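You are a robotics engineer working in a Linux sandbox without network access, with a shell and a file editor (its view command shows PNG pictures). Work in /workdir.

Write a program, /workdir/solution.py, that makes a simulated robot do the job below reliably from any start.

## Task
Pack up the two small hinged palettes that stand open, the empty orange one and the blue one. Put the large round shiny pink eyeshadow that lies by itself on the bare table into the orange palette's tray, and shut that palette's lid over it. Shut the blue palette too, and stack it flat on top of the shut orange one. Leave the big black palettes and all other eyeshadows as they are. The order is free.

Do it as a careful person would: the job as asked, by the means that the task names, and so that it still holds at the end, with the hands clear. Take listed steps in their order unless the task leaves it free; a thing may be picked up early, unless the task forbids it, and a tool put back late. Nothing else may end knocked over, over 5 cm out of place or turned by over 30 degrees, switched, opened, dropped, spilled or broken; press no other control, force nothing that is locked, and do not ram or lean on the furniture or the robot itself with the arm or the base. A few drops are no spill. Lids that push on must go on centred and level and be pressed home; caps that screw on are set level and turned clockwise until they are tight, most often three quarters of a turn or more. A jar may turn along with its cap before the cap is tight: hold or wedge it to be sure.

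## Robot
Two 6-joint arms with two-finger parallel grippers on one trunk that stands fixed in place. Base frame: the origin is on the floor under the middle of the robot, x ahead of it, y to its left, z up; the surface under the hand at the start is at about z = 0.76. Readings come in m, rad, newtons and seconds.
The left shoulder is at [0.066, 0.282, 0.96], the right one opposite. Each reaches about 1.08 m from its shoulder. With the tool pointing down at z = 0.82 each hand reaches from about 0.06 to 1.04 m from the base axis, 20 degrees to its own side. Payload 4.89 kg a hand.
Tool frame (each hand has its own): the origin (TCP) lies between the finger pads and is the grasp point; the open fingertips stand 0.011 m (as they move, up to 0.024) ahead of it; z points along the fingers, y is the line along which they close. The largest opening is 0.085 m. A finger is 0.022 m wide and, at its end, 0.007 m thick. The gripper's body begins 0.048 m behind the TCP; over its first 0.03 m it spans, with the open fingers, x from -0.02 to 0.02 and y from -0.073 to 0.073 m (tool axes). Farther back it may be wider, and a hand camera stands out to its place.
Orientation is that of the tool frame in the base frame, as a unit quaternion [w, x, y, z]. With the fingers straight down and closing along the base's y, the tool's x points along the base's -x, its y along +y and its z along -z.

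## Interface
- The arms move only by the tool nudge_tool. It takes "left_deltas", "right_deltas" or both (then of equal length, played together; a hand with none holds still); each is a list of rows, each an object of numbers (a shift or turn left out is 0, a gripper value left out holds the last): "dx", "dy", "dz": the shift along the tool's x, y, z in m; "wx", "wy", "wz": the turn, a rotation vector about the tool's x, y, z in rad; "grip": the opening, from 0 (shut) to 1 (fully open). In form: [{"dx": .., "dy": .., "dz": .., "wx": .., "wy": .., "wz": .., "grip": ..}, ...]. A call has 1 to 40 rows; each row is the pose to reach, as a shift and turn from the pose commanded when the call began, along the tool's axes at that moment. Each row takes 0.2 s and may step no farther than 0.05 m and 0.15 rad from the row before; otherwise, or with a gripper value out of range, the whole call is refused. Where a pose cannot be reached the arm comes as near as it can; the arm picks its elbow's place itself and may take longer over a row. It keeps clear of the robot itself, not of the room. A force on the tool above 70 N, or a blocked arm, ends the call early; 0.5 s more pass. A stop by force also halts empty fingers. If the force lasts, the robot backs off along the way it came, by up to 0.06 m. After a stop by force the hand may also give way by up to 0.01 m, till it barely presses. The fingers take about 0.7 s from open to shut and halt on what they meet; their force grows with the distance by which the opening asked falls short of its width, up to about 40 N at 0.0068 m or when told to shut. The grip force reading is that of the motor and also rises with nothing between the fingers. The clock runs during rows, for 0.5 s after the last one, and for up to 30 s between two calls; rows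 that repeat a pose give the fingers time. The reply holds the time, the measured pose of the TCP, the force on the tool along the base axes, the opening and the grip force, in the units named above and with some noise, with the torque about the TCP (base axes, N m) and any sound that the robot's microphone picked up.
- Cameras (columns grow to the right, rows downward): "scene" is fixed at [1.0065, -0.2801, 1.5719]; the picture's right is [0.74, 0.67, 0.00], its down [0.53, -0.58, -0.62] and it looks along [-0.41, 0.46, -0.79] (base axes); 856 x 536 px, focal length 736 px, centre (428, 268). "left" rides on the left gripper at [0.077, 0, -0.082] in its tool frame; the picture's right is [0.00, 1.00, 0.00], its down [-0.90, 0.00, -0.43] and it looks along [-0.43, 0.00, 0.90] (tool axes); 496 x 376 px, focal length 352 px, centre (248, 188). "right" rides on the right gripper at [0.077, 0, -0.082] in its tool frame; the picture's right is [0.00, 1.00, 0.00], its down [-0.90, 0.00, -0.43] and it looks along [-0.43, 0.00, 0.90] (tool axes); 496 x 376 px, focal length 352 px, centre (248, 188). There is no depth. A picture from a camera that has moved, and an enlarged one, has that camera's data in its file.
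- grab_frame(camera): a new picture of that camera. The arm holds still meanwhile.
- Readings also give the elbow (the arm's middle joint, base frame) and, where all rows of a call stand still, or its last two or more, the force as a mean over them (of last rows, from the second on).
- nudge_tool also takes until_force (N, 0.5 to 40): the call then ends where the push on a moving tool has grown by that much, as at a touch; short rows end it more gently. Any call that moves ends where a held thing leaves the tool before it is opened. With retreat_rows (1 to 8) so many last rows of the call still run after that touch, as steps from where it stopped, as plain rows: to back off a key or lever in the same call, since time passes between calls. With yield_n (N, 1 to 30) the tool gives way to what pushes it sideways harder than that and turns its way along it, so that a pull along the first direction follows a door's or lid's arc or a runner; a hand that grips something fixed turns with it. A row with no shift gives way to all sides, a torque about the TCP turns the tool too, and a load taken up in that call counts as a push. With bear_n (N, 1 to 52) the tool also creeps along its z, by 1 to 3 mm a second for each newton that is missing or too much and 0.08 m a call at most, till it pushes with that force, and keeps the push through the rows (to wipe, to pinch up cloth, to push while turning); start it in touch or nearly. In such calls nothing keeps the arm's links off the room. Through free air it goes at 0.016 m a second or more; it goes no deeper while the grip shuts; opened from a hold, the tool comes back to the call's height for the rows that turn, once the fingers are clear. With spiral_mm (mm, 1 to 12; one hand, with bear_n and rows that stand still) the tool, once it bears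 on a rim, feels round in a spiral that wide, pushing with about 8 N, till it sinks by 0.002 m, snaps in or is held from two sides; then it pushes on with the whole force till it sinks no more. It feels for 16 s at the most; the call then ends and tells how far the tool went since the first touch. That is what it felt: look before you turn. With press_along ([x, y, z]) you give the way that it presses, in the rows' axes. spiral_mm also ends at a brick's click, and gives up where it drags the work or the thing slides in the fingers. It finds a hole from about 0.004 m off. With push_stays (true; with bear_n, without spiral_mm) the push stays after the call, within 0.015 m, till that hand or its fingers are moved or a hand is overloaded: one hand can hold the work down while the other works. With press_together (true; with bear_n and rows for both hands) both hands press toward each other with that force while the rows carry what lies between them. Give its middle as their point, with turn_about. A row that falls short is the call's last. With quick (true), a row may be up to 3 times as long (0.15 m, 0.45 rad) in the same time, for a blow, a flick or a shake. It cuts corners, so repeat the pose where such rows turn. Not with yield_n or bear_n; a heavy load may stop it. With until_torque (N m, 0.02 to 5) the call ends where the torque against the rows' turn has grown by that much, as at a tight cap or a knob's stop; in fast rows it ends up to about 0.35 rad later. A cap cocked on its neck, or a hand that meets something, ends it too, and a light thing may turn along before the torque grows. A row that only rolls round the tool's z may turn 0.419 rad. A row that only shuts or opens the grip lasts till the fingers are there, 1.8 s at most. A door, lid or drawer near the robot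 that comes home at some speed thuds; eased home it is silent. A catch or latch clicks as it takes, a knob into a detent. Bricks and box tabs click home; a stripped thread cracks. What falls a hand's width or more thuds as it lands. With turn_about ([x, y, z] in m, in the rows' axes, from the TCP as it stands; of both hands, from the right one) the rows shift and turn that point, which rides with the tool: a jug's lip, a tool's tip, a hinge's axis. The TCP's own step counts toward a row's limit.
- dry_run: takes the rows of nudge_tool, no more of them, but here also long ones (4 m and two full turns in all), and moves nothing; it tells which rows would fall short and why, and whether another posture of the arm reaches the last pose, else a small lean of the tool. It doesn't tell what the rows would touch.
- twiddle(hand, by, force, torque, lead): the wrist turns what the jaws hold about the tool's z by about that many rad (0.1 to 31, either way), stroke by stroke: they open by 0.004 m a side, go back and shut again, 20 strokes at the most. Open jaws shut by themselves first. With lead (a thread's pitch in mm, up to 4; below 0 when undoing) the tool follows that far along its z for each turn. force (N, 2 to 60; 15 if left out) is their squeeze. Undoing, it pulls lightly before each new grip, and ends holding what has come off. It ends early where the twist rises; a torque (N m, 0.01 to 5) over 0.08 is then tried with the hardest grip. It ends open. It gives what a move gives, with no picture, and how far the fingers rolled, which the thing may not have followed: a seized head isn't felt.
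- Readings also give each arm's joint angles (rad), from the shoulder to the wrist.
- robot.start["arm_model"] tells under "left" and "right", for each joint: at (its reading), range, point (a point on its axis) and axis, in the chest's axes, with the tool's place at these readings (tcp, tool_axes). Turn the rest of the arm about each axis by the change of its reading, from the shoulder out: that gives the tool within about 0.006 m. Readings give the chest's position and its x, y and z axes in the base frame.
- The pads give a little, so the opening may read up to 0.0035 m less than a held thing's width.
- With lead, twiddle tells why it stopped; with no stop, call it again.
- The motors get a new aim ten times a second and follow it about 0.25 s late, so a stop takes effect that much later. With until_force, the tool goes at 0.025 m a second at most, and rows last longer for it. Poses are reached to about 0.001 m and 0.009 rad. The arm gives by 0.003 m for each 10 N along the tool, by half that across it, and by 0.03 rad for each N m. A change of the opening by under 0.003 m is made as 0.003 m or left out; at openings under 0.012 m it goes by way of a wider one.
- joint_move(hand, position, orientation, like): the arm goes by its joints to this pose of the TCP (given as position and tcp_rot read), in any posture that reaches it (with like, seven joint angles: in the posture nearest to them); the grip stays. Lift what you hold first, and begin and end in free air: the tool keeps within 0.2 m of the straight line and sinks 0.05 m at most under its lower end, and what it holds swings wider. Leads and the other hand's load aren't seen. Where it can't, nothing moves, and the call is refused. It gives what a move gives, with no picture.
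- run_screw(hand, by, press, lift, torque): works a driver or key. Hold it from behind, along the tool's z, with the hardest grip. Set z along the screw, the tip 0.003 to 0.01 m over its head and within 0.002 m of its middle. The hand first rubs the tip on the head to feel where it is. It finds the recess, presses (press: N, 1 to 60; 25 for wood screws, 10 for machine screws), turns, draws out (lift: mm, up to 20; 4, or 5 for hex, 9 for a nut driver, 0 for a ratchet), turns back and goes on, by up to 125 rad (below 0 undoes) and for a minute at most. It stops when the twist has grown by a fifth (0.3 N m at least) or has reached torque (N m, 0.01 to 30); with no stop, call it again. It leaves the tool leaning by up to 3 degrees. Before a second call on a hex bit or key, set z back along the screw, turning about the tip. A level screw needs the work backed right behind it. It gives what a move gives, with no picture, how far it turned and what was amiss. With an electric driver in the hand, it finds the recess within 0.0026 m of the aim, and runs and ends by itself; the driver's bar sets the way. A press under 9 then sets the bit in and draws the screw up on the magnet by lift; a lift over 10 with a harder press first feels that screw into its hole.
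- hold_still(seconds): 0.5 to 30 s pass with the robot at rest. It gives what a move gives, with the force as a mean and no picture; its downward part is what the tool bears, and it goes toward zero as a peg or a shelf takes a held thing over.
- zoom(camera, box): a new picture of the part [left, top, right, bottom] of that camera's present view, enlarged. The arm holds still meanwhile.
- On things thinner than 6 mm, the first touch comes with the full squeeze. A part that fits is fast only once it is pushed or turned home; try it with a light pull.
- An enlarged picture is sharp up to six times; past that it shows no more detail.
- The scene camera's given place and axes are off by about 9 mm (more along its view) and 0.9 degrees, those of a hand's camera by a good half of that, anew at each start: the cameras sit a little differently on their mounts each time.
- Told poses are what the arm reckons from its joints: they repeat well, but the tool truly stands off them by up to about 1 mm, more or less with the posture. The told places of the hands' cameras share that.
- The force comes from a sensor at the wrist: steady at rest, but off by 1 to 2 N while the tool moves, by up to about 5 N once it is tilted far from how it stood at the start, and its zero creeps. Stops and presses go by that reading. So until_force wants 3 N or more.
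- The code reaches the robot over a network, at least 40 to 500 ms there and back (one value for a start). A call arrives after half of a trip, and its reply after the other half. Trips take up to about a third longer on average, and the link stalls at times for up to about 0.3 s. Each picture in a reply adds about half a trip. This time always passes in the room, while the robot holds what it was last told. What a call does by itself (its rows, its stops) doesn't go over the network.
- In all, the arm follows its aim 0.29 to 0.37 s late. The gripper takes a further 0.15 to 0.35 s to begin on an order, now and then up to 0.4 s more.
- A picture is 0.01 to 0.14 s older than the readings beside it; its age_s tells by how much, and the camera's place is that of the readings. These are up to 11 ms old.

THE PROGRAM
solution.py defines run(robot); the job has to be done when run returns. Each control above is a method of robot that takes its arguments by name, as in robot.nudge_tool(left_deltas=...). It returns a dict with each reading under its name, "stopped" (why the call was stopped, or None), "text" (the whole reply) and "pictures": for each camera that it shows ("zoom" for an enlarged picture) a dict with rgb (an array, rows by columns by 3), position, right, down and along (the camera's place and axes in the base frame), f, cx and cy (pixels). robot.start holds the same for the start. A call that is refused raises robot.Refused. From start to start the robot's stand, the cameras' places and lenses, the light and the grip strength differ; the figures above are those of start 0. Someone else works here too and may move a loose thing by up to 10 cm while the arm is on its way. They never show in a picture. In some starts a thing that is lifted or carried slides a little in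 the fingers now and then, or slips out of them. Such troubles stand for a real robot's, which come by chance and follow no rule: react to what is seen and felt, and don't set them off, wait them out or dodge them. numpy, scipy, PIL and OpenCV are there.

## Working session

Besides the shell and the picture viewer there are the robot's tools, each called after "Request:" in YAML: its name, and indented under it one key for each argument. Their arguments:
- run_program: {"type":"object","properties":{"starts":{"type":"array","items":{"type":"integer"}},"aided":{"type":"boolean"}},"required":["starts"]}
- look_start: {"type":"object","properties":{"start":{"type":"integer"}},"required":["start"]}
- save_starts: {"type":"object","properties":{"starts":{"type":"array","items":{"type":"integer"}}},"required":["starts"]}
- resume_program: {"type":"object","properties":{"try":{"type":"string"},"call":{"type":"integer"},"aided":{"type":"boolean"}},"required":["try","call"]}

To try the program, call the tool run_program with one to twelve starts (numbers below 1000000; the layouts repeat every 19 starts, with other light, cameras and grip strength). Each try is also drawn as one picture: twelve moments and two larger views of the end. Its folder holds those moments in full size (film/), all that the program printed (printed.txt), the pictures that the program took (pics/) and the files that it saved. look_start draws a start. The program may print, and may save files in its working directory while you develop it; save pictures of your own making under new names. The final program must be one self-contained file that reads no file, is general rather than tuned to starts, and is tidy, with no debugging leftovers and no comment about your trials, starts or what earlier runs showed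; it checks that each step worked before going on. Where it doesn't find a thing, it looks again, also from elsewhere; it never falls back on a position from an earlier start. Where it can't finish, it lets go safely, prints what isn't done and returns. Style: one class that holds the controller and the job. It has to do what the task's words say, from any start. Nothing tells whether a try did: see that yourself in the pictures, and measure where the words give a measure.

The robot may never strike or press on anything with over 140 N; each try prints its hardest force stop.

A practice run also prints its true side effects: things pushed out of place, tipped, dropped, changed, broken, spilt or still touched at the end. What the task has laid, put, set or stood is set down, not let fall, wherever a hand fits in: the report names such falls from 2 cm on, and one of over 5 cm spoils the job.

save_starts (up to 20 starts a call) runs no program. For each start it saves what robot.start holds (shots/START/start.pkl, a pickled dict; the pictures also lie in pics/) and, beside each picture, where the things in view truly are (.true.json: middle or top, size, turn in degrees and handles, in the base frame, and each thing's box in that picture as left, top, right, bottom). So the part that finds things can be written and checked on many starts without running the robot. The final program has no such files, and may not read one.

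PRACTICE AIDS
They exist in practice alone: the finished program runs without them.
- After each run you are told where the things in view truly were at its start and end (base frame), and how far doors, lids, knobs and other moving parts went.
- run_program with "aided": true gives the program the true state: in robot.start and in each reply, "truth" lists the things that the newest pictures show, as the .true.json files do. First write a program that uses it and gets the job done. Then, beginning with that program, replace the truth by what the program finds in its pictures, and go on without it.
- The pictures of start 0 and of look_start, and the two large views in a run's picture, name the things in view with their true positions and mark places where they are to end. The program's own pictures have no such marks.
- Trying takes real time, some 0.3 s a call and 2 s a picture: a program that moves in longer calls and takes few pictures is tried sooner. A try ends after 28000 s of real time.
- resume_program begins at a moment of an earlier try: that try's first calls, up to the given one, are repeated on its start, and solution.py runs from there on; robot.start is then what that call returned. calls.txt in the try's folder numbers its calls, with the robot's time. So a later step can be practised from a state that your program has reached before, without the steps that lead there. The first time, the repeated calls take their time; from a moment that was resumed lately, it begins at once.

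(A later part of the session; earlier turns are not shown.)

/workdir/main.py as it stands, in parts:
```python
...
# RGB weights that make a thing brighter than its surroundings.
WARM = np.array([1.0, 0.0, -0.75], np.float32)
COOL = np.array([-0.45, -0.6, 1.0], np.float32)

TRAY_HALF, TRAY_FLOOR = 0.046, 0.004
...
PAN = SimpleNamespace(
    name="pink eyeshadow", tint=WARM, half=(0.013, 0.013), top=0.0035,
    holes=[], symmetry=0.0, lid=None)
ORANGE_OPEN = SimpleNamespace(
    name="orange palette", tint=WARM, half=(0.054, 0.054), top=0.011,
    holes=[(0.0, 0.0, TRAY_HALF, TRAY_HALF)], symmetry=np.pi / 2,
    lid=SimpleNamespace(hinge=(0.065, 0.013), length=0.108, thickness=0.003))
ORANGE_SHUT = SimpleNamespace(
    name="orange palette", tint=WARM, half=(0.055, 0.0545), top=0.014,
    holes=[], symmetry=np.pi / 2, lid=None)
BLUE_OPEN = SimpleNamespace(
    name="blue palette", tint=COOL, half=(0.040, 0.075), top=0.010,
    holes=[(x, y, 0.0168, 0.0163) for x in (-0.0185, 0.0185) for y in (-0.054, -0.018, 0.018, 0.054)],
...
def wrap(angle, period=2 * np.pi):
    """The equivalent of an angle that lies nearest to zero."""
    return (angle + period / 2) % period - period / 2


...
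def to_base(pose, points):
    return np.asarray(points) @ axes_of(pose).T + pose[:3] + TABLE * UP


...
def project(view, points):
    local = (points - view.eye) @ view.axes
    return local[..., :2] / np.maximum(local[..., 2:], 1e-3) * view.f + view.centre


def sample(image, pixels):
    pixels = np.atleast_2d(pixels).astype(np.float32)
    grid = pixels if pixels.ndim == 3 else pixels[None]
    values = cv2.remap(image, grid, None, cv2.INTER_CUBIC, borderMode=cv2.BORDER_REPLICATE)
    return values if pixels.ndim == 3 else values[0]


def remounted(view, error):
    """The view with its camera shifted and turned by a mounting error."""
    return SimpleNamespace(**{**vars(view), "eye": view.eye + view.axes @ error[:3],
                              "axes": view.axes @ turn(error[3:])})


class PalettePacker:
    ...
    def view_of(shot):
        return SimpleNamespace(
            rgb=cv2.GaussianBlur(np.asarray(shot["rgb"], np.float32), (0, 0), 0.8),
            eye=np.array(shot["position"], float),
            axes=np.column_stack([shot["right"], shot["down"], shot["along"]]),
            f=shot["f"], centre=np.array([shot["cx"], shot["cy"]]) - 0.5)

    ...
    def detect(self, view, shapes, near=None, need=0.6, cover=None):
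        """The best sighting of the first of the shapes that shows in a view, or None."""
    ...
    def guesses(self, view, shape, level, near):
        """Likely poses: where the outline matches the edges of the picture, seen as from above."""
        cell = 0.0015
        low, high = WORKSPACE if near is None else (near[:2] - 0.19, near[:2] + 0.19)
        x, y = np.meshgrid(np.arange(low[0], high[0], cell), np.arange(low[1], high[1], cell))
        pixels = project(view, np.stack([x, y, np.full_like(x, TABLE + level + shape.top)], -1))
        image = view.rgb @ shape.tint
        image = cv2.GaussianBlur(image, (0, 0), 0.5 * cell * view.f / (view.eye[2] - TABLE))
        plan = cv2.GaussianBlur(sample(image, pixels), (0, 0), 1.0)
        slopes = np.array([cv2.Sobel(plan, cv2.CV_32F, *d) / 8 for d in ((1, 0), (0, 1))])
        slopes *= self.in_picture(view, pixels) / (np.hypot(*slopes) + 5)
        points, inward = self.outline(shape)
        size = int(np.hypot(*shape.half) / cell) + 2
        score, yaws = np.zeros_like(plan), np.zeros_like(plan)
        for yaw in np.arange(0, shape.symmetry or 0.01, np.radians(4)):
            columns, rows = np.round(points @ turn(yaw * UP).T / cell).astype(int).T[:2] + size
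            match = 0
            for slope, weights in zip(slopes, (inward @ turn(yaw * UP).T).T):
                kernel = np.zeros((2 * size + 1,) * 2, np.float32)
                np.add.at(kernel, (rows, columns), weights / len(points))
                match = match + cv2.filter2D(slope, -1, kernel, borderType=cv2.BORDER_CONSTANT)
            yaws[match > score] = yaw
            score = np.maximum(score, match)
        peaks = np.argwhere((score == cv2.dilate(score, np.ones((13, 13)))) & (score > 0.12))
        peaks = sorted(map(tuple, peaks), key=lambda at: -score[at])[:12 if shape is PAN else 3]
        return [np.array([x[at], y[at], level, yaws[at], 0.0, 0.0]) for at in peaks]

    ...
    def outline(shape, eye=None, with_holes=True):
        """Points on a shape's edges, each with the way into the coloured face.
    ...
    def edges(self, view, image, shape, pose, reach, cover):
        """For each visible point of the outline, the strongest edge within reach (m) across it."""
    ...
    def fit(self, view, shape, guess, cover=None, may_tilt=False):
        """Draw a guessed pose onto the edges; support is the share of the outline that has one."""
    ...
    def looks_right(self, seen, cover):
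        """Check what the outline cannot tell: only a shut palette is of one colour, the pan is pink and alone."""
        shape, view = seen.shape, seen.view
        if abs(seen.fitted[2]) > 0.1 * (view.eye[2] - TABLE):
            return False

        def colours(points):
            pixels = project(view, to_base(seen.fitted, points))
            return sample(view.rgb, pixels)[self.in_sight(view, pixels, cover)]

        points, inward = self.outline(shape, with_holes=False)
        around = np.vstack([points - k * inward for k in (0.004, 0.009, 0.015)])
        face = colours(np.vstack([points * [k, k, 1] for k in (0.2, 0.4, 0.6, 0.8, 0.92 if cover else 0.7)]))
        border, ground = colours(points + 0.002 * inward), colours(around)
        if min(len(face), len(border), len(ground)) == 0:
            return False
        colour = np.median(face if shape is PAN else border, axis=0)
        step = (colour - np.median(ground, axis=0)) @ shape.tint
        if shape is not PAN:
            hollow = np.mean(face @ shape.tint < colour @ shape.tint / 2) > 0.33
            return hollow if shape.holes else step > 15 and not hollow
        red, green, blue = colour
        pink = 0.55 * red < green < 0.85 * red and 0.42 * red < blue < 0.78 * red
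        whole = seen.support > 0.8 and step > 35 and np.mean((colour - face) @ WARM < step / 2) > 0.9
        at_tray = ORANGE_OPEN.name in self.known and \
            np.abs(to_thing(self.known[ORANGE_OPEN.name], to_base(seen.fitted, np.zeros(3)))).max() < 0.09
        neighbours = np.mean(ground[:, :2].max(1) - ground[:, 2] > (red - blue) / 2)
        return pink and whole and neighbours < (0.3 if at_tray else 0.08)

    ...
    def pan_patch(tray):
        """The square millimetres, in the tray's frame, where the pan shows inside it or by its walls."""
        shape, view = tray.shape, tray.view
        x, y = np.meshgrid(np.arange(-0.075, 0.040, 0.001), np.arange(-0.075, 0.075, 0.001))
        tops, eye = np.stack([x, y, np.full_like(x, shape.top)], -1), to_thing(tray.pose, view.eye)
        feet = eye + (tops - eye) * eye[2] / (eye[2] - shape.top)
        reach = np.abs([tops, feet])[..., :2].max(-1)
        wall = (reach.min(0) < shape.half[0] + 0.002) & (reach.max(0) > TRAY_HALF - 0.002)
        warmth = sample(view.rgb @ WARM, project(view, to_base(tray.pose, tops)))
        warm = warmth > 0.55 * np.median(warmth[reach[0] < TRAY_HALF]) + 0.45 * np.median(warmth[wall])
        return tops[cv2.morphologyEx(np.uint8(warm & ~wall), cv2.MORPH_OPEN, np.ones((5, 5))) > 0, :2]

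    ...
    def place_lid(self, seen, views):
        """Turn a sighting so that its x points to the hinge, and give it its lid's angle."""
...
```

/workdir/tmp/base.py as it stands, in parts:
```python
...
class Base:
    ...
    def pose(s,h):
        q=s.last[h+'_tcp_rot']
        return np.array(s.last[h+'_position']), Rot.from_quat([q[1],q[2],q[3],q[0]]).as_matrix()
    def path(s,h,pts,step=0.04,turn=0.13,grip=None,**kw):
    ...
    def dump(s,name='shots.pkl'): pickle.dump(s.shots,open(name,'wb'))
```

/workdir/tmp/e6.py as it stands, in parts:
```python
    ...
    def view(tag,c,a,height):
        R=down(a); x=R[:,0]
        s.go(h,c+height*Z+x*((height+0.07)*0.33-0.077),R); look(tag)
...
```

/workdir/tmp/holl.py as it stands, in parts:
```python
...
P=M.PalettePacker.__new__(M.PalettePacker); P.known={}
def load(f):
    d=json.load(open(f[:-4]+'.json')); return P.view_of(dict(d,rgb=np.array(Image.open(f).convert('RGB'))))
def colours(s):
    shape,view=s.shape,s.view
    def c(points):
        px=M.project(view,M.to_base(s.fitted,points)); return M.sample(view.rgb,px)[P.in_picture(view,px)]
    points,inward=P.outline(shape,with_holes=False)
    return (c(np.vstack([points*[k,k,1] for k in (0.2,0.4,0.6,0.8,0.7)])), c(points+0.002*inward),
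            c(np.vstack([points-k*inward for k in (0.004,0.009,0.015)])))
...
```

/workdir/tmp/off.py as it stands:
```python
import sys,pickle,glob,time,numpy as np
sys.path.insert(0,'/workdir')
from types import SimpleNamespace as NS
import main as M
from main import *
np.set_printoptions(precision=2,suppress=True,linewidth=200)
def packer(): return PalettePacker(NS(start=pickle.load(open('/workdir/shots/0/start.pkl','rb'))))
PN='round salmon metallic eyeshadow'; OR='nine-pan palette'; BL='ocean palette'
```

```bash
cd /workdir; cat > tmp/holl4.py <<'E'
import pickle, sys, os, numpy as np
sys.path.insert(0,'/workdir'); import main as M
R=pickle.load(open('tmp/holl_l.pkl','rb'))
def old(r):
    face,border,ground=r['cols']; t=M.WARM if 'orange' in r['name'] else M.COOL
    return np.mean(face@t<np.median(border,0)@t/2)
def lum(r):
    face,border,ground=r['cols']; return np.median(face.sum(1))/np.median(border,0).sum()
def step(r):
    face,border,ground=r['cols']; t=M.WARM if 'orange' in r['name'] else M.COOL
    return (np.median(border,0)-np.median(ground,0))@t
for r in R:
    if 'blue' in r['name'] and not r['open'] and r['support']>0.99 and r['visible']>0.99 and old(r)<0.2: r['true_open']=False
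    if 'orange' in r['name'] and 'left' in r['f'] and r['true_open'] and old(r)<0.03 and lum(r)>0.9: r['true_open']=False
for name in ('orange','blue'):
  for cam in ('left','scene'):
    for truth in (True,False):
        S=[r for r in R if name in r['name'] and cam in r['f'] and r['open']==truth and r['true_open']==truth and r['support']>0.75]
        if not S: continue
        q=lambda fn:np.percentile([fn(r) for r in S],[0,2,50,98,100]).round(2)
        print(name,cam,'open' if truth else 'shut',len(S),'old',q(old),'lum',q(lum),'step',q(step).round())
S=[r for r in R if 'orange' in r['name'] and 'left' in r['f'] and r['open'] and r['true_open'] and r['support']>0.75]
for r in sorted(S,key=old)[:14]: print(r['f'][5:].replace('/pics',''),'old %.2f lum %.2f step %d'%(old(r),lum(r),step(r)),np.median(r['cols'][0],0).round(),np.median(r['cols'][1],0).round())
E
python3 tmp/holl4.py
cat > tmp/pancol.py <<'E'
import sys, glob, json, os, pickle
os.environ['OMP_NUM_THREADS']='1'; os.environ['OPENBLAS_NUM_THREADS']='1'
import numpy as np, cv2
sys.path.insert(0,'/workdir'); sys.path.insert(0,'/workdir/tmp')
import main as M
from holl import load,P,colours
from multiprocessing import Pool
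def job(f):
    cv2.setNumThreads(1)
    v=load(f)
    if int(os.path.basename(f)[:3])>45 or 'left' not in f: return None
    c=v.eye+v.axes[:,2]*(0.76-v.eye[2])/v.axes[2,2]
    if np.linalg.norm(c[:2]-(0.61,-0.15))>0.075: return None
    near=np.array([c[0],c[1],0,0,0,0.])
    gs=[g for g in P.guesses(v,M.PAN,0.0,near) if np.linalg.norm((g-near)[:2])<0.06][:2]
    fits=[s for s in (P.fit(v,M.PAN,g) for g in gs) if s and s.support>0.7]
    if not fits: return None
    s=max(fits,key=lambda s:s.support); face,border,ground=colours(s); col=np.median(face,0); step=(col-np.median(ground,0))@M.WARM
    return (f,v.eye[2],*col,col[1]/col[0],col[2]/col[0],step,s.support,np.mean((col-face)@M.WARM<step/2),P.looks_right(s,None))
if __name__=='__main__':
    fs=sorted(f for r in glob.glob('runs/01[046]_*')+glob.glob('runs/022_*') for f in glob.glob(r+'/pics/*_left.png'))
    with Pool(2) as p: R=[r for r in p.map(job,fs,chunksize=8) if r]
    for lab,S in (('high',[r for r in R if r[1]>0.98]),('low',[r for r in R if r[1]<=0.98])):
        A=np.array([r[2:] for r in S],float); print(lab,len(S),'R G B g/r b/r step sup whole ok'); print(np.percentile(A,[0,5,50,95,100],axis=0).round(2))
    for r in R:
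        if not r[-1] and r[1]>0.98: print(r[0],np.round(r[1:],2))
E
time python3 tmp/pancol.py
```

```text
orange left open 373 old [0.02 0.22 0.95 1.   1.  ] lum [0.47 0.5  0.55 0.69 0.96] step [ 29.  48. 100. 128. 136.]
orange left shut 88 old [0.   0.   0.   0.02 0.02] lum [0.98 1.   1.09 1.13 1.17] step [ 55.  64. 102. 121. 127.]
orange scene open 84 old [0.   0.43 0.95 1.   1.  ] lum [0.37 0.38 0.52 0.8  1.17] step [ 58.  67. 100. 122. 122.]
orange scene shut 28 old [0.   0.   0.   0.08 0.1 ] lum [1.02 1.03 1.11 1.16 1.16] step [ 72.  72. 103. 122. 122.]
blue left open 216 old [0.19 0.48 0.65 0.75 0.94] lum [1.2  1.21 1.25 2.99 3.44] step [ 21.  29.  65.  85. 117.]
blue left shut 111 old [0.14 0.14 0.16 0.24 0.27] lum [0.97 0.99 1.02 1.2  1.24] step [50. 54. 73. 88. 92.]
blue scene open 114 old [0.38 0.47 0.53 0.66 0.67] lum [1.22 1.23 1.27 1.45 1.51] step [19. 41. 57. 71. 72.]
010_start22/020_left.png old 0.02 lum 0.55 step 42 [151. 131. 116.] [254. 252. 210.]
022_start777019/041_left.png old 0.04 lum 0.54 step 45 [144. 123. 110.] [254. 246. 206.]
022_start777019/010_left.png old 0.04 lum 0.58 step 51 [153. 134. 122.] [252. 245. 206.]
022_start777019/022_left.png old 0.05 lum 0.53 step 49 [142. 121. 109.] [254. 243. 202.]
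016_start117/039_left.png old 0.05 lum 0.53 step 48 [143. 120. 111.] [255. 240. 204.]
016_start114/021_left.png old 0.07 lum 0.54 step 41 [141. 125. 122.] [253. 248. 219.]
022_start777019/046_left.png old 0.08 lum 0.54 step 47 [143. 122. 109.] [253. 240. 203.]
016_start117/036_left.png old 0.20 lum 0.52 step 61 [134. 112. 103.] [253. 226. 191.]
022_start777019/071_left.png old 0.24 lum 0.60 step 71 [152. 132. 119.] [253. 231. 182.]
022_start777019/081_left.png old 0.28 lum 0.59 step 70 [147. 128. 115.] [254. 228. 182.]
010_start21/010_left.png old 0.35 lum 0.58 step 59 [146. 132. 125.] [252. 238. 203.]
016_start114/010_left.png old 0.37 lum 0.57 step 55 [143. 129. 128.] [251. 240. 213.]
016_start117/020_left.png old 0.45 lum 0.52 step 62 [128. 108. 100.] [245. 216. 182.]
022_start777019/070_left.png old 0.46 lum 0.59 step 78 [146. 126. 113.] [253. 221. 174.]
high 34 R G B g/r b/r step sup whole ok
[[178.95 113.16  95.62   0.62   0.5   90.52   0.95   1.     1.  ]
 [196.03 124.17 107.15   0.63   0.52  93.74   0.99   1.     1.  ]
 [240.16 155.44 129.82   0.66   0.56 110.85   1.     1.     1.  ]
 [253.84 179.61 154.     0.71   0.62 121.88   1.     1.     1.  ]
 [254.14 188.92 165.23   0.75   0.65 124.93   1.     1.     1.  ]]
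low 68 R G B g/r b/r step sup whole ok
[[114.63  67.49  51.42   0.56   0.42  65.3    0.82   1.     0.  ]
 [129.68  79.5   60.45   0.57   0.43  71.07   1.     1.     1.  ]
 [170.71 109.47  92.96   0.63   0.52  88.15   1.     1.     1.  ]
 [219.9  141.42 118.62   0.68   0.59 109.39   1.     1.     1.  ]
 [241.3  151.29 124.52   0.68   0.62 121.24   1.     1.     1.  ]]
real	0m9.774s
user	0m16.492s
sys	0m1.912s
```

```bash
cd /workdir; cp main.py tmp/main_v32.py; python3 - <<'E'
s=open('main.py').read()
old='''            hollow = np.mean(face @ shape.tint < colour @ shape.tint / 2) > 0.33
            return hollow if shape.holes else step > 15 and not hollow
'''
new='''            other_hues = np.mean(face @ shape.tint < colour @ shape.tint / 2) > 0.35
            hollow = other_hues or np.median(face.sum(1)) < 0.8 * colour.sum()
            return hollow if shape.holes else step > 15 and not hollow
'''
assert old in s
open('main.py','w').write(s.replace(old,new))
E
cat > tmp/aug.py <<'E'
"""label the close views, then re-detect them under harsher exposure and casts"""
import sys, glob, json, os, pickle, collections
os.environ['OMP_NUM_THREADS']='1'; os.environ['OPENBLAS_NUM_THREADS']='1'
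import numpy as np, cv2
from PIL import Image
from multiprocessing import Pool
sys.path.insert(0,'/workdir')
import main as M
P=M.PalettePacker.__new__(M.PalettePacker); P.known={}
SH=dict(oo=M.ORANGE_OPEN,os=M.ORANGE_SHUT,bo=M.BLUE_OPEN,bs=M.BLUE_SHUT,pan=M.PAN)
ORDER=dict(oo=('oo','os'),os=('oo','os'),bo=('bo','bs'),bs=('bo','bs'),pan=('pan',))
AUG=dict(base=(1,1,1),bright=(1.2,1.2,1.2),hot=(1.4,1.4,1.4),dark=(.62,.62,.62),warm=(1.2,1.1,.98),cool=(.92,1.02,1.12))
def load(f,gain=(1,1,1)):
    d=json.load(open(f[:-4]+'.json'))
    return P.view_of(dict(d,rgb=np.clip(np.array(Image.open(f).convert('RGB'))*np.array(gain),0,255)))
def label(f):
    cv2.setNumThreads(1)
    d=json.load(open(f[:-4]+'.json')); eye=np.array(d['position']); al=np.array(d['along'])
    if abs(eye[2]-1.021)>0.004: return None
    h=np.append(al[:2]/np.linalg.norm(al[:2]),0); c=eye+0.0825*h
    near=np.array([c[0],c[1],0,0,0,0.]); v=load(f)
    for keys in (('bo','bs'),('oo','os'),('pan',)):
        s=P.detect(v,[SH[k] for k in keys],near)
        if s and np.linalg.norm((s.pose-near)[:2])<0.03:
            return f,[k for k in SH if SH[k] is s.shape][0],s.pose
def test(a):
    cv2.setNumThreads(1)
    (f,key,pose),name,b=a
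    M.ORANGE_OPEN.tint=M.ORANGE_SHUT.tint=np.array([1,0,b],np.float32)
    v=load(f,AUG[name]); s=P.detect(v,[SH[k] for k in ORDER[key]],pose); note=''
    if s is None: res='none'
    elif s.shape is not SH[key]: res='class'
    elif np.linalg.norm((s.pose-pose)[:2])>0.002: res='off'
    else:
        res='ok'
        if s.shape.lid:
            P.place_lid(s,[v])
            if abs(M.wrap(s.pose[3]-np.pi/4))>0.3 and s.lid_score>0.5: res='hinge'
            elif s.lid_score<0.5: res='lowlid'
        if key=='oo' and res=='ok' and abs(M.wrap(np.arctan2(v.axes[1,2],v.axes[0,2])-np.pi/4))<0.2:
            r=np.abs(P.pan_patch(s)).max(1); note=(round(np.sum(r<M.TRAY_HALF)*1e-6/(np.pi*.013**2),2),bool(np.any((r>.041)&(r<.059))))
    return f,key,name,b,res,note,(s.support if s else 0)
if __name__=='__main__':
    with Pool(2) as p:
        if not os.path.exists('tmp/lab.pkl'):
            runs=[r for r in glob.glob('runs/01[046]_*')+glob.glob('runs/022_*')]
            L=[l for l in p.map(label,sorted(f for r in runs for f in glob.glob(r+'/pics/*_left.png')),chunksize=4) if l]
            pickle.dump(L,open('tmp/lab.pkl','wb')); print(collections.Counter(l[1] for l in L))
        L=pickle.load(open('tmp/lab.pkl','rb')); keys=sys.argv[1].split(','); bs=[float(b) for b in sys.argv[2].split(',')]
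        pick={}
        for l in L:
            if l[1] in keys: pick[(l[0].split('/')[1],l[1])]=l
        R=p.map(test,[(l,n,b) for l in pick.values() for n in AUG for b in bs],chunksize=4)
    pickle.dump(R,open('tmp/aug_%s.pkl'%keys[0],'wb'))
    for k in keys:
        for b in bs:
            for n in AUG:
                S=[r for r in R if r[1:4]==(k,n,b)]; sh=[r[5] for r in S if r[5]]
                print(k,b,n,dict(collections.Counter(r[4] for r in S)),'minsup %.2f'%min(r[6] for r in S if r[6]),('share %.2f..%.2f wall %d'%(min(x[0] for x in sh),max(x[0] for x in sh),sum(x[1] for x in sh))) if sh else '')
E
(python3 tmp/aug.py oo,os -0.75,-0.5; python3 tmp/aug.py bo,bs,pan -0.75) > tmp/aug.txt 2>&1; cat tmp/aug.txt
```

```text
Still running in the background as job /tmp/bash_jobs.1000/998fc8edbe16 (pid 4358).
```

```bash
cd /workdir; cat tmp/aug.txt
```

```text
Counter({'oo': 155, 'bs': 148, 'os': 81, 'pan': 44, 'bo': 33})
oo -0.75 base {'ok': 35} minsup 0.92 share 0.89..1.15 wall 1
oo -0.75 bright {'ok': 34, 'off': 1} minsup 0.72 share 0.89..1.22 wall 1
oo -0.75 hot {'ok': 33, 'off': 2} minsup 0.60 share 0.90..2.18 wall 3
oo -0.75 dark {'ok': 35} minsup 0.92 share 0.89..1.15 wall 1
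oo -0.75 warm {'ok': 35} minsup 0.79 share 0.90..1.19 wall 1
oo -0.75 cool {'ok': 34, 'off': 1} minsup 0.71 share 0.88..1.16 wall 3
oo -0.5 base {'ok': 35} minsup 0.97 share 0.89..1.15 wall 1
oo -0.5 bright {'ok': 35} minsup 0.91 share 0.89..1.22 wall 1
oo -0.5 hot {'ok': 35} minsup 0.74 share 0.90..6.96 wall 3
oo -0.5 dark {'ok': 35} minsup 0.97 share 0.89..1.15 wall 1
oo -0.5 warm {'ok': 35} minsup 0.92 share 0.90..1.19 wall 1
oo -0.5 cool {'ok': 35} minsup 0.95 share 0.89..1.16 wall 2
os -0.75 base {'off': 2, 'ok': 33} minsup 0.72 
os -0.75 bright {'off': 3, 'ok': 32} minsup 0.73 
os -0.75 hot {'off': 2, 'ok': 33} minsup 0.64 
os -0.75 dark {'off': 2, 'ok': 33} minsup 0.72 
os -0.75 warm {'off': 2, 'ok': 33} minsup 0.72 
os -0.75 cool {'ok': 31, 'off': 3, 'none': 1} minsup 0.81 
os -0.5 base {'ok': 33, 'off': 2} minsup 0.94 
os -0.5 bright {'off': 3, 'ok': 32} minsup 0.73 
os -0.5 hot {'off': 2, 'ok': 33} minsup 0.72 
os -0.5 dark {'ok': 33, 'off': 2} minsup 0.90 
os -0.5 warm {'ok': 33, 'off': 2} minsup 0.96 
os -0.5 cool {'ok': 33, 'off': 2} minsup 0.93 
bo -0.75 base {'ok': 32, 'hinge': 1} minsup 0.77 
bo -0.75 bright {'ok': 32, 'hinge': 1} minsup 0.77 
bo -0.75 hot {'ok': 32, 'hinge': 1} minsup 0.74 
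bo -0.75 dark {'ok': 31, 'lowlid': 2} minsup 0.74 
bo -0.75 warm {'ok': 32, 'hinge': 1} minsup 0.75 
bo -0.75 cool {'ok': 29, 'off': 2, 'class': 1, 'lowlid': 1} minsup 0.70 
bs -0.75 base {'ok': 35} minsup 0.83 
bs -0.75 bright {'ok': 35} minsup 0.83 
bs -0.75 hot {'ok': 35} minsup 0.83 
bs -0.75 dark {'ok': 35} minsup 0.83 
bs -0.75 warm {'ok': 35} minsup 0.83 
bs -0.75 cool {'ok': 35} minsup 0.83 
pan -0.75 base {'ok': 35} minsup 0.97 
pan -0.75 bright {'ok': 33, 'none': 2} minsup 0.90 
pan -0.75 hot {'none': 17, 'ok': 18} minsup 0.88 
pan -0.75 dark {'ok': 35} minsup 0.97 
pan -0.75 warm {'ok': 35} minsup 0.95 
pan -0.75 cool {'ok': 34, 'none': 1} minsup 0.93 
```

```bash
cd /workdir; cat > tmp/aug2.py <<'E'
import pickle, sys, numpy as np
sys.path.insert(0,'/workdir'); sys.path.insert(0,'/workdir/tmp')
import main as M, aug
from holl import colours
L={l[0]:l for l in pickle.load(open('tmp/lab.pkl','rb'))}
R=pickle.load(open('tmp/aug_oo.pkl','rb'))+pickle.load(open('tmp/aug_bo.pkl','rb'))
for r in R:
    if r[4]!='ok' and r[1]!='pan' and r[2] in('base','cool','dark') and (r[3]==-0.5 or r[1][0]=='b'): print(r[0][5:],r[1:5],round(r[6],2))
for r in R:
    if r[1]=='pan' and r[4]!='ok' and r[2] in ('bright','cool'):
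        v=aug.load(r[0],aug.AUG[r[2]]); s=aug.P.fit(v,M.PAN,L[r[0]][2]); f,b,g=colours(s); c=np.median(f,0); step=(c-np.median(g,0))@M.WARM
        print(r[0][5:],r[2],c.round(),(c/c[0]).round(2),'step',round(step),'sup',s.support,'whole',np.mean((c-f)@M.WARM<step/2).round(2),'nb',np.mean(g[:,:2].max(1)-g[:,2]>(c[0]-c[2])/2).round(2))
E
python3 tmp/aug2.py
```

```text
016_start120/pics/092_left.png ('os', 'base', -0.5, 'off') 1.0
016_start120/pics/092_left.png ('os', 'dark', -0.5, 'off') 1.0
016_start120/pics/092_left.png ('os', 'cool', -0.5, 'off') 1.0
022_start860443/pics/081_left.png ('os', 'base', -0.5, 'off') 1.0
022_start860443/pics/081_left.png ('os', 'dark', -0.5, 'off') 1.0
022_start860443/pics/081_left.png ('os', 'cool', -0.5, 'off') 1.0
014_start104/pics/080_left.png ('bo', 'cool', -0.75, 'off') 0.7
016_start112/pics/066_left.png ('bo', 'cool', -0.75, 'class') 0.97
016_start113/pics/064_left.png ('bo', 'dark', -0.75, 'lowlid') 0.78
022_start38561/pics/062_left.png ('bo', 'base', -0.75, 'hinge') 0.77
022_start38561/pics/062_left.png ('bo', 'dark', -0.75, 'lowlid') 0.74
022_start38561/pics/062_left.png ('bo', 'cool', -0.75, 'lowlid') 0.76
022_start4217/pics/073_left.png ('bo', 'cool', -0.75, 'off') 0.72
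010_start22/pics/020_left.png bright [255. 216. 172.] [1.   0.85 0.67] step 86 sup 0.875 whole 1.0 nb 0.1
016_start114/pics/038_left.png bright [255. 226. 198.] [1.   0.89 0.78] step 68 sup 0.925 whole 1.0 nb 0.04
016_start114/pics/038_left.png cool [233. 193. 185.] [1.   0.83 0.79] step 74 sup 0.9 whole 1.0 nb 0.0
```

```bash
cd /workdir; cat > tmp/aug3.py <<'E'
import pickle, sys, numpy as np, cv2
from PIL import Image
sys.path.insert(0,'/workdir'); sys.path.insert(0,'/workdir/tmp')
import main as M, aug
from holl import colours
P=aug.P
L={l[0]:l for l in pickle.load(open('tmp/lab.pkl','rb'))}
tiles=[]
for f,a in (('014_start104/pics/080','cool'),('016_start112/pics/066','cool'),('016_start113/pics/064','dark'),('022_start38561/pics/062','base'),('022_start4217/pics/073','cool'),('022_start38561/pics/062','cool')):
    f='runs/'+f+'_left.png'; v=aug.load(f,aug.AUG[a]); near=L[f][2]; print(f,a,'label',near[[0,1,3]].round(3))
    im=np.ascontiguousarray(v.rgb.astype(np.uint8))
    for g,col in zip(P.guesses(v,M.BLUE_OPEN,0.0,near)+[near],((255,0,0),(0,255,0),(255,0,255),(255,255,0))):
        s=P.fit(v,M.BLUE_OPEN,g)
        if not s: continue
        face,b,gr=colours(s); c=np.median(b,0)
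        print('   ',s.fitted[:4].round(3),'sup %.2f vis %.2f'%(s.support,s.edges.visible),'hues %.2f'%np.mean(face@M.COOL<c@M.COOL/2),P.looks_right(s,None))
    s=P.detect(v,[M.BLUE_OPEN],near)
    if s:
        for p in M.project(v,M.to_base(s.fitted,P.outline(M.BLUE_OPEN)[0])): cv2.circle(im,tuple(np.round(p).astype(int).tolist()),1,(255,0,0),-1)
    tiles.append(im[40:330,80:420])
Image.fromarray(np.vstack([np.hstack(tiles[:3]),np.hstack(tiles[3:])])).save('tmp/m.png')
E
python3 tmp/aug3.py
```

```text
runs/014_start104/pics/080_left.png cool label [0.829 0.162 0.787]
    [0.829 0.162 0.001 0.786] sup 0.96 vis 1.00 hues 0.31 False
    [0.803 0.188 0.001 0.793] sup 0.70 vis 1.00 hues 0.53 True
    [ 0.855  0.137 -0.002  0.786] sup 0.69 vis 1.00 hues 0.33 False
    [0.829 0.162 0.001 0.786] sup 0.96 vis 1.00 hues 0.31 False
runs/016_start112/pics/066_left.png cool label [0.866 0.125 0.786]
    [0.864 0.123 0.006 0.786] sup 0.81 vis 1.00 hues 0.31 False
    [0.838 0.149 0.007 0.792] sup 0.58 vis 1.00 hues 0.47 True
    [0.891 0.099 0.003 0.785] sup 0.69 vis 1.00 hues 0.30 False
    [0.864 0.124 0.006 0.786] sup 0.81 vis 1.00 hues 0.31 False
runs/016_start113/pics/064_left.png dark label [0.864 0.122 0.786]
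    [ 0.867  0.126 -0.013  0.786] sup 0.78 vis 1.00 hues 0.54 True
    [ 0.841  0.152 -0.013  0.791] sup 0.55 vis 1.00 hues 0.68 True
    [ 0.788  0.151 -0.008  2.358] sup 0.41 vis 1.00 hues 0.89 True
    [ 0.867  0.126 -0.013  0.786] sup 0.78 vis 1.00 hues 0.54 True
runs/022_start38561/pics/062_left.png base label [ 0.863  0.17  -0.794]
    [8.890e-01 1.420e-01 1.000e-03 2.354e+00] sup 0.74 vis 1.00 hues 0.49 True
    [9.16e-01 1.14e-01 2.00e-03 2.36e+00] sup 0.68 vis 1.00 hues 0.29 False
    [8.620e-01 1.690e-01 2.000e-03 2.348e+00] sup 0.77 vis 1.00 hues 0.82 True
    [ 0.862  0.169  0.002 -0.794] sup 0.77 vis 1.00 hues 0.82 True
runs/022_start4217/pics/073_left.png cool label [0.861 0.132 0.801]
    [ 0.862  0.133 -0.005  0.801] sup 1.00 vis 1.00 hues 0.35 False
    [ 0.835  0.158 -0.004  0.81 ] sup 0.72 vis 1.00 hues 0.55 True
    [ 0.889  0.108 -0.007  0.801] sup 0.72 vis 1.00 hues 0.33 False
    [ 0.862  0.133 -0.005  0.801] sup 1.00 vis 1.00 hues 0.35 False
runs/022_start38561/pics/062_left.png cool label [ 0.863  0.17  -0.794]
    [8.890e-01 1.420e-01 1.000e-03 2.354e+00] sup 0.73 vis 1.00 hues 0.39 True
    [9.160e-01 1.150e-01 2.000e-03 2.361e+00] sup 0.67 vis 1.00 hues 0.18 False
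    [8.620e-01 1.690e-01 1.000e-03 2.348e+00] sup 0.76 vis 1.00 hues 0.78 True
    [ 0.862  0.169  0.001 -0.794] sup 0.76 vis 1.00 hues 0.79 True
```

View /workdir/tmp/m.png

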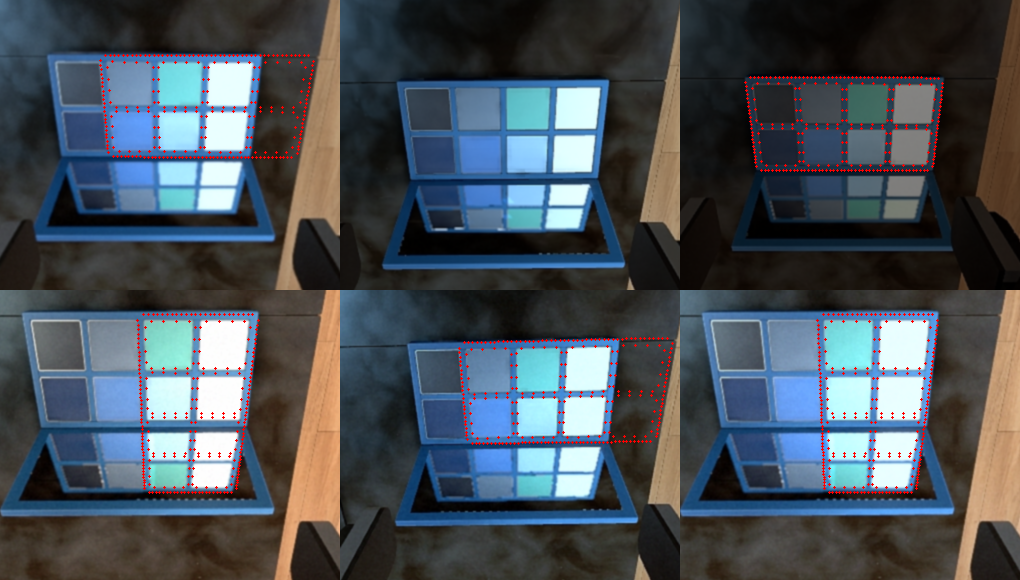

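```bash
cd /workdir; cat > tmp/holl5.py <<'E'
import pickle, sys, os, numpy as np
sys.path.insert(0,'/workdir'); import main as M
R=pickle.load(open('tmp/holl_l.pkl','rb'))
def old(r):
    face,border,ground=r['cols']; t=M.WARM if 'orange' in r['name'] else M.COOL
    return np.mean(face@t<np.median(border,0)@t/2)
def lum(r):
    face,border,ground=r['cols']; return np.median(face.sum(1))/np.median(border,0).sum()
for r in R:
    if 'blue' in r['name'] and not r['open'] and r['support']>0.99 and r['visible']>0.99 and old(r)<0.2 and 'left' in r['f']: r['true_open']=False
    if 'orange' in r['name'] and r['true_open'] and old(r)<0.2 and lum(r)>0.9: r['true_open']=False
G=[(1,1,1),(1.3,1.3,1.3),(1.2,1.1,.98),(.92,1.02,1.12)]
def cols(r,g): return [np.clip(c*np.array(g),0,255) for c in r['cols']]
def frac(k):
    def fn(face,border):
        c=np.median(border,0); return np.mean(np.linalg.norm(face-c,axis=1)>k*np.linalg.norm(c))
    return fn
def logb(k):
    def fn(face,border):
        return np.mean(np.abs(np.log((face.sum(1)+1)/np.median(border,0).sum()))>k)
    return fn
def dark(k):
    def fn(face,border): return np.mean(face.sum(1)<k*np.median(border,0).sum())
    return fn
for lab,fn in (('d.25',frac(.25)),('d.3',frac(.3)),('d.4',frac(.4)),('d.5',frac(.5)),('l.25',logb(.25)),('l.35',logb(.35))):
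  line=lab
  for name in ('orange','blue'):
    for truth in (True,False):
        S=[r for r in R if name in r['name'] and 'left' in r['f'] and r['open']==truth and r['true_open']==truth and r['support']>0.8 and r['visible']>0.9]
        v=[fn(*cols(r,g)[:2]) for r in S for g in G]
        line+='  %s %s %s'%(name[:2],'open' if truth else 'shut',np.percentile(v,[0,2,50] if truth else [50,98,100]).round(2))
  print(line)
E
python3 tmp/holl5.py
```

```text
d.25  or open [0.74 0.85 0.99]  or shut [0.04 0.09 0.16]  bl open [0.54 0.6  0.75]  bl shut [0.15 0.35 0.5 ]
d.3  or open [0.51 0.78 0.98]  or shut [0.   0.06 0.09]  bl open [0.39 0.48 0.65]  bl shut [0.14 0.17 0.2 ]
d.4  or open [0.14 0.31 0.83]  or shut [0.   0.03 0.04]  bl open [0.   0.27 0.46]  bl shut [0.13 0.16 0.17]
d.5  or open [0.02 0.11 0.3 ]  or shut [0. 0. 0.]  bl open [0.   0.   0.37]  bl shut [0.1  0.15 0.16]
l.25  or open [0.77 0.86 0.99]  or shut [0.   0.05 0.08]  bl open [0.12 0.47 0.64]  bl shut [0.14 0.18 0.22]
l.35  or open [0.51 0.75 0.95]  or shut [0.   0.   0.01]  bl open [0.04 0.08 0.49]  bl shut [0.11 0.16 0.17]
```

```bash
cd /workdir; python3 - <<'E'
s=open('main.py').read()
def rep(a,b):
    global s
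    assert s.count(a)==1,(a,s.count(a)); s=s.replace(a,b)
rep('''            other_hues = np.mean(face @ shape.tint < colour @ shape.tint / 2) > 0.35
            hollow = other_hues or np.median(face.sum(1)) < 0.8 * colour.sum()
            return hollow if shape.holes else step > 15 and not hollow
''','''            plain = np.mean(np.linalg.norm(face - colour, axis=1) < 0.3 * np.linalg.norm(colour)) > 0.67
            return step > 12 and plain == (not shape.holes)
''')
rep('''WARM = np.array([1.0, 0.0, -0.75], np.float32)
COOL = np.array([-0.45, -0.6, 1.0], np.float32)
''','''PINK = np.array([1.0, 0.0, -0.75], np.float32)
ORANGE = np.array([1.0, 0.0, -0.5], np.float32)
BLUE = np.array([-0.45, -0.6, 1.0], np.float32)
''')
rep('name="pink eyeshadow", tint=WARM','name="pink eyeshadow", tint=PINK')
s=s.replace('name="orange palette", tint=WARM','name="orange palette", tint=ORANGE').replace('tint=COOL','tint=BLUE')
rep('(colour - face) @ WARM','(colour - face) @ PINK')
rep('sample(view.rgb @ WARM,','sample(view.rgb @ PINK,')
rep('0.55 * red < green < 0.85 * red and 0.42 * red < blue < 0.78 * red','0.55 * red < green < 0.9 * red and 0.42 * red < blue < 0.82 * red')
rep('[:12 if shape is PAN else 3]','[:12 if shape is PAN else 6]')
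assert 'WARM' not in s and 'COOL' not in s
open('main.py','w').write(s)
E
sed -i 's/M\.WARM/M.PINK/g; s/M\.COOL/M.BLUE/g' tmp/*.py; sed -n 1,40p tmp/t_scene.py | cut -c1-160; rm tmp/lab.pkl
(python3 tmp/aug.py oo,os -0.5; python3 tmp/aug.py bo,bs,pan -0.5) > tmp/aug.txt 2>&1; cat tmp/aug.txt
```

```text
from off import *
import json
p=packer(); print(p.arm)
for i in range(19):
    d=pickle.load(open(f'/workdir/shots/{i}/start.pkl','rb')); v=p.view_of(d['pictures']['scene'])
    T={t['name']:t for t in json.load(open(f'/workdir/shots/{i}/pics/000_scene.true.json'))['things'] if 'centre' in t}
    out=[]; t0=time.time()
    for sh,n in ((PAN,PN),(ORANGE_OPEN,OR),(BLUE_OPEN,BL)):
        s=p.detect(v,[sh],need=0.3)
        out.append('none' if not s else f"{s.support:.2f} {1000*np.linalg.norm(s.pose[:2]-T[n]['centre'][:2]):4.0f}mm z{s.fitted[2]*1000:3.0f} {np.degrees(s.pos
    print(i,' | '.join(out),f'{time.time()-t0:.1f}s')
Still running in the background as job /tmp/bash_jobs.1000/26201b6ff1e5 (pid 4660).
```

```bash
cd /workdir; cat tmp/aug.txt; cd tmp; head -12 off.py; python3 t_scene.py | cut -c1-120
```

```text
Counter({'oo': 155, 'bs': 148, 'os': 81, 'pan': 44, 'bo': 33})
oo -0.5 base {'ok': 35} minsup 0.97 share 0.89..1.15 wall 1
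oo -0.5 bright {'ok': 35} minsup 0.91 share 0.89..1.22 wall 1
oo -0.5 hot {'ok': 35} minsup 0.75 share 0.90..6.97 wall 3
oo -0.5 dark {'ok': 35} minsup 0.97 share 0.89..1.15 wall 1
oo -0.5 warm {'ok': 35} minsup 0.92 share 0.90..1.19 wall 1
oo -0.5 cool {'ok': 35} minsup 0.95 share 0.88..1.16 wall 2
os -0.5 base {'ok': 35} minsup 0.84 
os -0.5 bright {'off': 1, 'ok': 34} minsup 0.87 
os -0.5 hot {'off': 1, 'ok': 34} minsup 0.76 
os -0.5 dark {'ok': 35} minsup 0.84 
os -0.5 warm {'ok': 35} minsup 0.84 
os -0.5 cool {'ok': 35} minsup 0.86 
bo -0.5 base {'ok': 32, 'hinge': 1} minsup 0.77 
bo -0.5 bright {'ok': 32, 'hinge': 1} minsup 0.77 
bo -0.5 hot {'ok': 32, 'hinge': 1} minsup 0.74 
bo -0.5 dark {'ok': 31, 'lowlid': 2} minsup 0.74 
bo -0.5 warm {'ok': 32, 'hinge': 1} minsup 0.75 
bo -0.5 cool {'ok': 32, 'lowlid': 1} minsup 0.76 
bs -0.5 base {'ok': 35} minsup 0.83 
bs -0.5 bright {'ok': 35} minsup 0.83 
bs -0.5 hot {'ok': 35} minsup 0.83 
bs -0.5 dark {'ok': 35} minsup 0.83 
bs -0.5 warm {'ok': 35} minsup 0.83 
bs -0.5 cool {'ok': 35} minsup 0.83 
pan -0.5 base {'ok': 35} minsup 0.97 
pan -0.5 bright {'ok': 34, 'none': 1} minsup 0.90 
pan -0.5 hot {'none': 14, 'ok': 21} minsup 0.88 
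pan -0.5 dark {'ok': 35} minsup 0.97 
pan -0.5 warm {'ok': 35} minsup 0.95 
pan -0.5 cool {'ok': 35} minsup 0.90 
import sys,pickle,glob,time,numpy as np
sys.path.insert(0,'/workdir')
from types import SimpleNamespace as NS
import main as M
from main import *
np.set_printoptions(precision=2,suppress=True,linewidth=200)
def packer(): return PalettePacker(NS(start=pickle.load(open('/workdir/shots/0/start.pkl','rb'))))
PN='round salmon metallic eyeshadow'; OR='nine-pan palette'; BL='ocean palette'
namespace(base=array([0.06, 0.42, 0.96]), offset=np.float64(0.13373101999999998), span=np.float64(0.8170254661900351), w
0 1.00   10mm z  2  -0 | 1.00    8mm z -2  44 | 0.91    9mm z -4  44 3.8s
1 1.00   15mm z  0  -0 | 0.78   14mm z-14  45 | 0.83   14mm z 13  45 3.6s
2 1.00   18mm z -0   1 | 1.00   14mm z-20  45 | 0.86   11mm z-18  45 4.0s
3 1.00   14mm z  5   0 | 0.94   14mm z  4  45 | 0.96   14mm z  3  45 3.9s
4 1.00    8mm z  1  -0 | 0.70    6mm z  1  45 | 0.81    3mm z  5  45 4.5s
5 1.00   13mm z  1  -0 | 0.71   13mm z  7  45 | 0.83   14mm z 17  45 4.6s
6 1.00   15mm z -0  -2 | 0.72   16mm z  9  45 | 0.93   12mm z  0  46 4.5s
7 1.00   16mm z  7  -0 | 1.00   15mm z  2  45 | 0.91   14mm z -1  45 4.4s
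8 1.00    3mm z  0   0 | 0.78    4mm z  1  45 | 0.85    8mm z 23  45 3.8s
9 1.00   12mm z -0  -2 | 0.85   13mm z -3  45 | 0.86   15mm z  4  45 3.9s
10 1.00    8mm z  1  -0 | 0.97    7mm z  1  45 | 0.89   10mm z 15  45 3.7s
11 1.00   10mm z  1  -0 | 0.72    8mm z  5  45 | 0.87    8mm z 12  45 3.3s
12 1.00   24mm z 13   0 | 1.00   22mm z 13  45 | 0.80   19mm z 17  44 3.5s
13 1.00    7mm z  0  -0 | 1.00   12mm z-13  47 | 0.92   18mm z-16  46 3.6s
14 1.00   12mm z  0   0 | 0.97   11mm z -3  44 | 0.93   12mm z -2  44 3.5s
15 1.00   19mm z -0   2 | 1.00   21mm z-15  45 | 0.90   23mm z-24  45 4.1s
16 1.00    5mm z  3   0 | 0.77    5mm z -0  44 | 0.79    4mm z 12  45 3.6s
17 1.00   14mm z -0   2 | 1.00   15mm z-23  45 | 0.83   15mm z-23  45 3.5s
18 1.00   24mm z -0   1 | 1.00   25mm z  3  46 | 0.95   34mm z -3  46 3.6s
```

```bash
cd /workdir; python3 - <<'E'
s=open('main.py').read()
a='ground[:, 2] > (red - blue) / 2)'; assert s.count(a)==1
open('main.py','w').write(s.replace(a,'ground[:, 2] > 0.22 * red)'))
E
cat > tmp/aug4.py <<'E'
import pickle, sys, numpy as np, cv2
from PIL import Image
sys.path.insert(0,'/workdir'); sys.path.insert(0,'/workdir/tmp')
import main as M, aug
P=aug.P
f='runs/022_start38561/pics/062_left.png'; v=aug.load(f); print(v.eye,v.f)
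near=np.array([0.863,0.127,0,np.pi/4,0,0])
for g in P.guesses(v,M.BLUE_OPEN,0.0,near)+[near]:
    s=P.fit(v,M.BLUE_OPEN,g)
    print(g[[0,1,3]].round(3), None if not s else (s.fitted[:4].round(3),round(s.support,2),P.looks_right(s,None)))
im=np.ascontiguousarray(v.rgb.astype(np.uint8))
for p in M.project(v,M.to_base(s.fitted,P.outline(M.BLUE_OPEN)[0])): cv2.circle(im,tuple(np.round(p).astype(int).tolist()),1,(255,0,0),-1)
t=np.clip((v.rgb@M.BLUE)*1.6+70,0,255).astype(np.uint8)
Image.fromarray(np.hstack([im,np.dstack([t]*3)])).save('tmp/m.png')
E
python3 tmp/aug4.py
```

```text
[0.8048 0.0825 1.0228] 352.5
[0.887 0.141 2.374] (array([8.890e-01, 1.420e-01, 1.000e-03, 2.354e+00]), np.float64(0.74), np.True_)
[0.916 0.114 2.374] (array([9.16e-01, 1.14e-01, 2.00e-03, 2.36e+00]), np.float64(0.67), np.True_)
[0.86  0.168 2.374] (array([8.620e-01, 1.690e-01, 2.000e-03, 2.348e+00]), np.float64(0.77), np.True_)
[0.902 0.156 2.374] (array([0.903, 0.155, 0.003, 2.357]), np.float64(0.47), np.True_)
[0.869 0.122 2.374] (array([0.866, 0.119, 0.004, 2.353]), np.float64(0.53), np.True_)
[0.931 0.129 2.374] (array([0.928, 0.128, 0.005, 2.38 ]), np.float64(0.49), np.True_)
[0.863 0.127 0.785] (array([0.863, 0.117, 0.017, 0.78 ]), np.float64(0.99), np.True_)
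```

View /workdir/tmp/m.png

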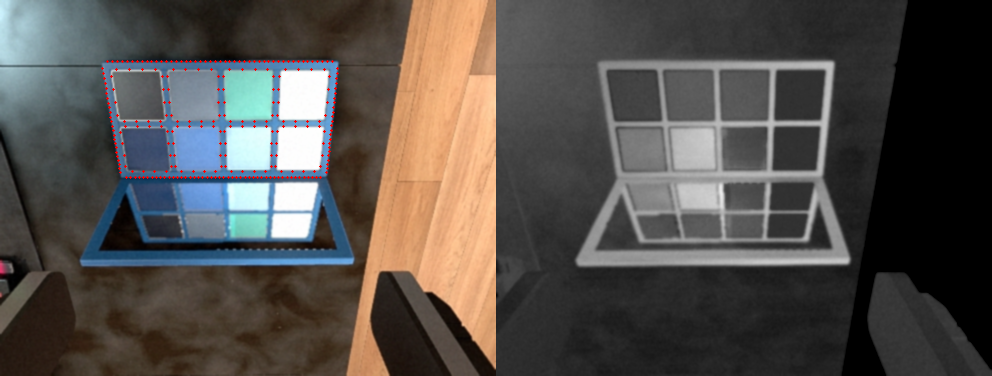

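```bash
cd /workdir; cat > tmp/aug5.py <<'E'
import pickle, sys, numpy as np, cv2
sys.path.insert(0,'/workdir'); sys.path.insert(0,'/workdir/tmp')
import main as M, aug
from multiprocessing import Pool
P=aug.P
pick={}
for l in pickle.load(open('tmp/lab.pkl','rb')):
    if l[1]=='oo': pick[l[0].split('/')[1]]=l
def job(l):
    cv2.setNumThreads(1)
    v=aug.load(l[0]); s=P.detect(v,[M.ORANGE_OPEN],l[2]); lev=s.fitted[2]; out=[]
    for e in (-0.030,-0.024,-0.018,0.018,0.024,0.030):
        w=M.remounted(v,np.array([0,0,(lev-e)/0.9,0,0,0]))
        t=P.detect(w,[M.ORANGE_OPEN],l[2]+[0.012,-0.01,0,0.03,0,0])
        out.append(bool(t and t.support>0.85))
    return lev,out
if __name__=='__main__':
    with Pool(2) as p: R=p.map(job,list(pick.values()))
    print(np.sort([round(r[0]*1000) for r in R]), np.std([r[0] for r in R]).round(4)); print(np.mean([r[1] for r in R],0))
E
python3 tmp/aug5.py
```

```text
[-13  -9  -8  -6  -6  -6  -5  -5  -5  -5  -5  -4  -4  -3  -2  -1  -1   0
   0   0   0   1   1   2   2   3   3   3   3   5   5   7   8  13  16] 0.0059
[0.         0.08571429 1.         1.         0.02857143 0.        ]
```

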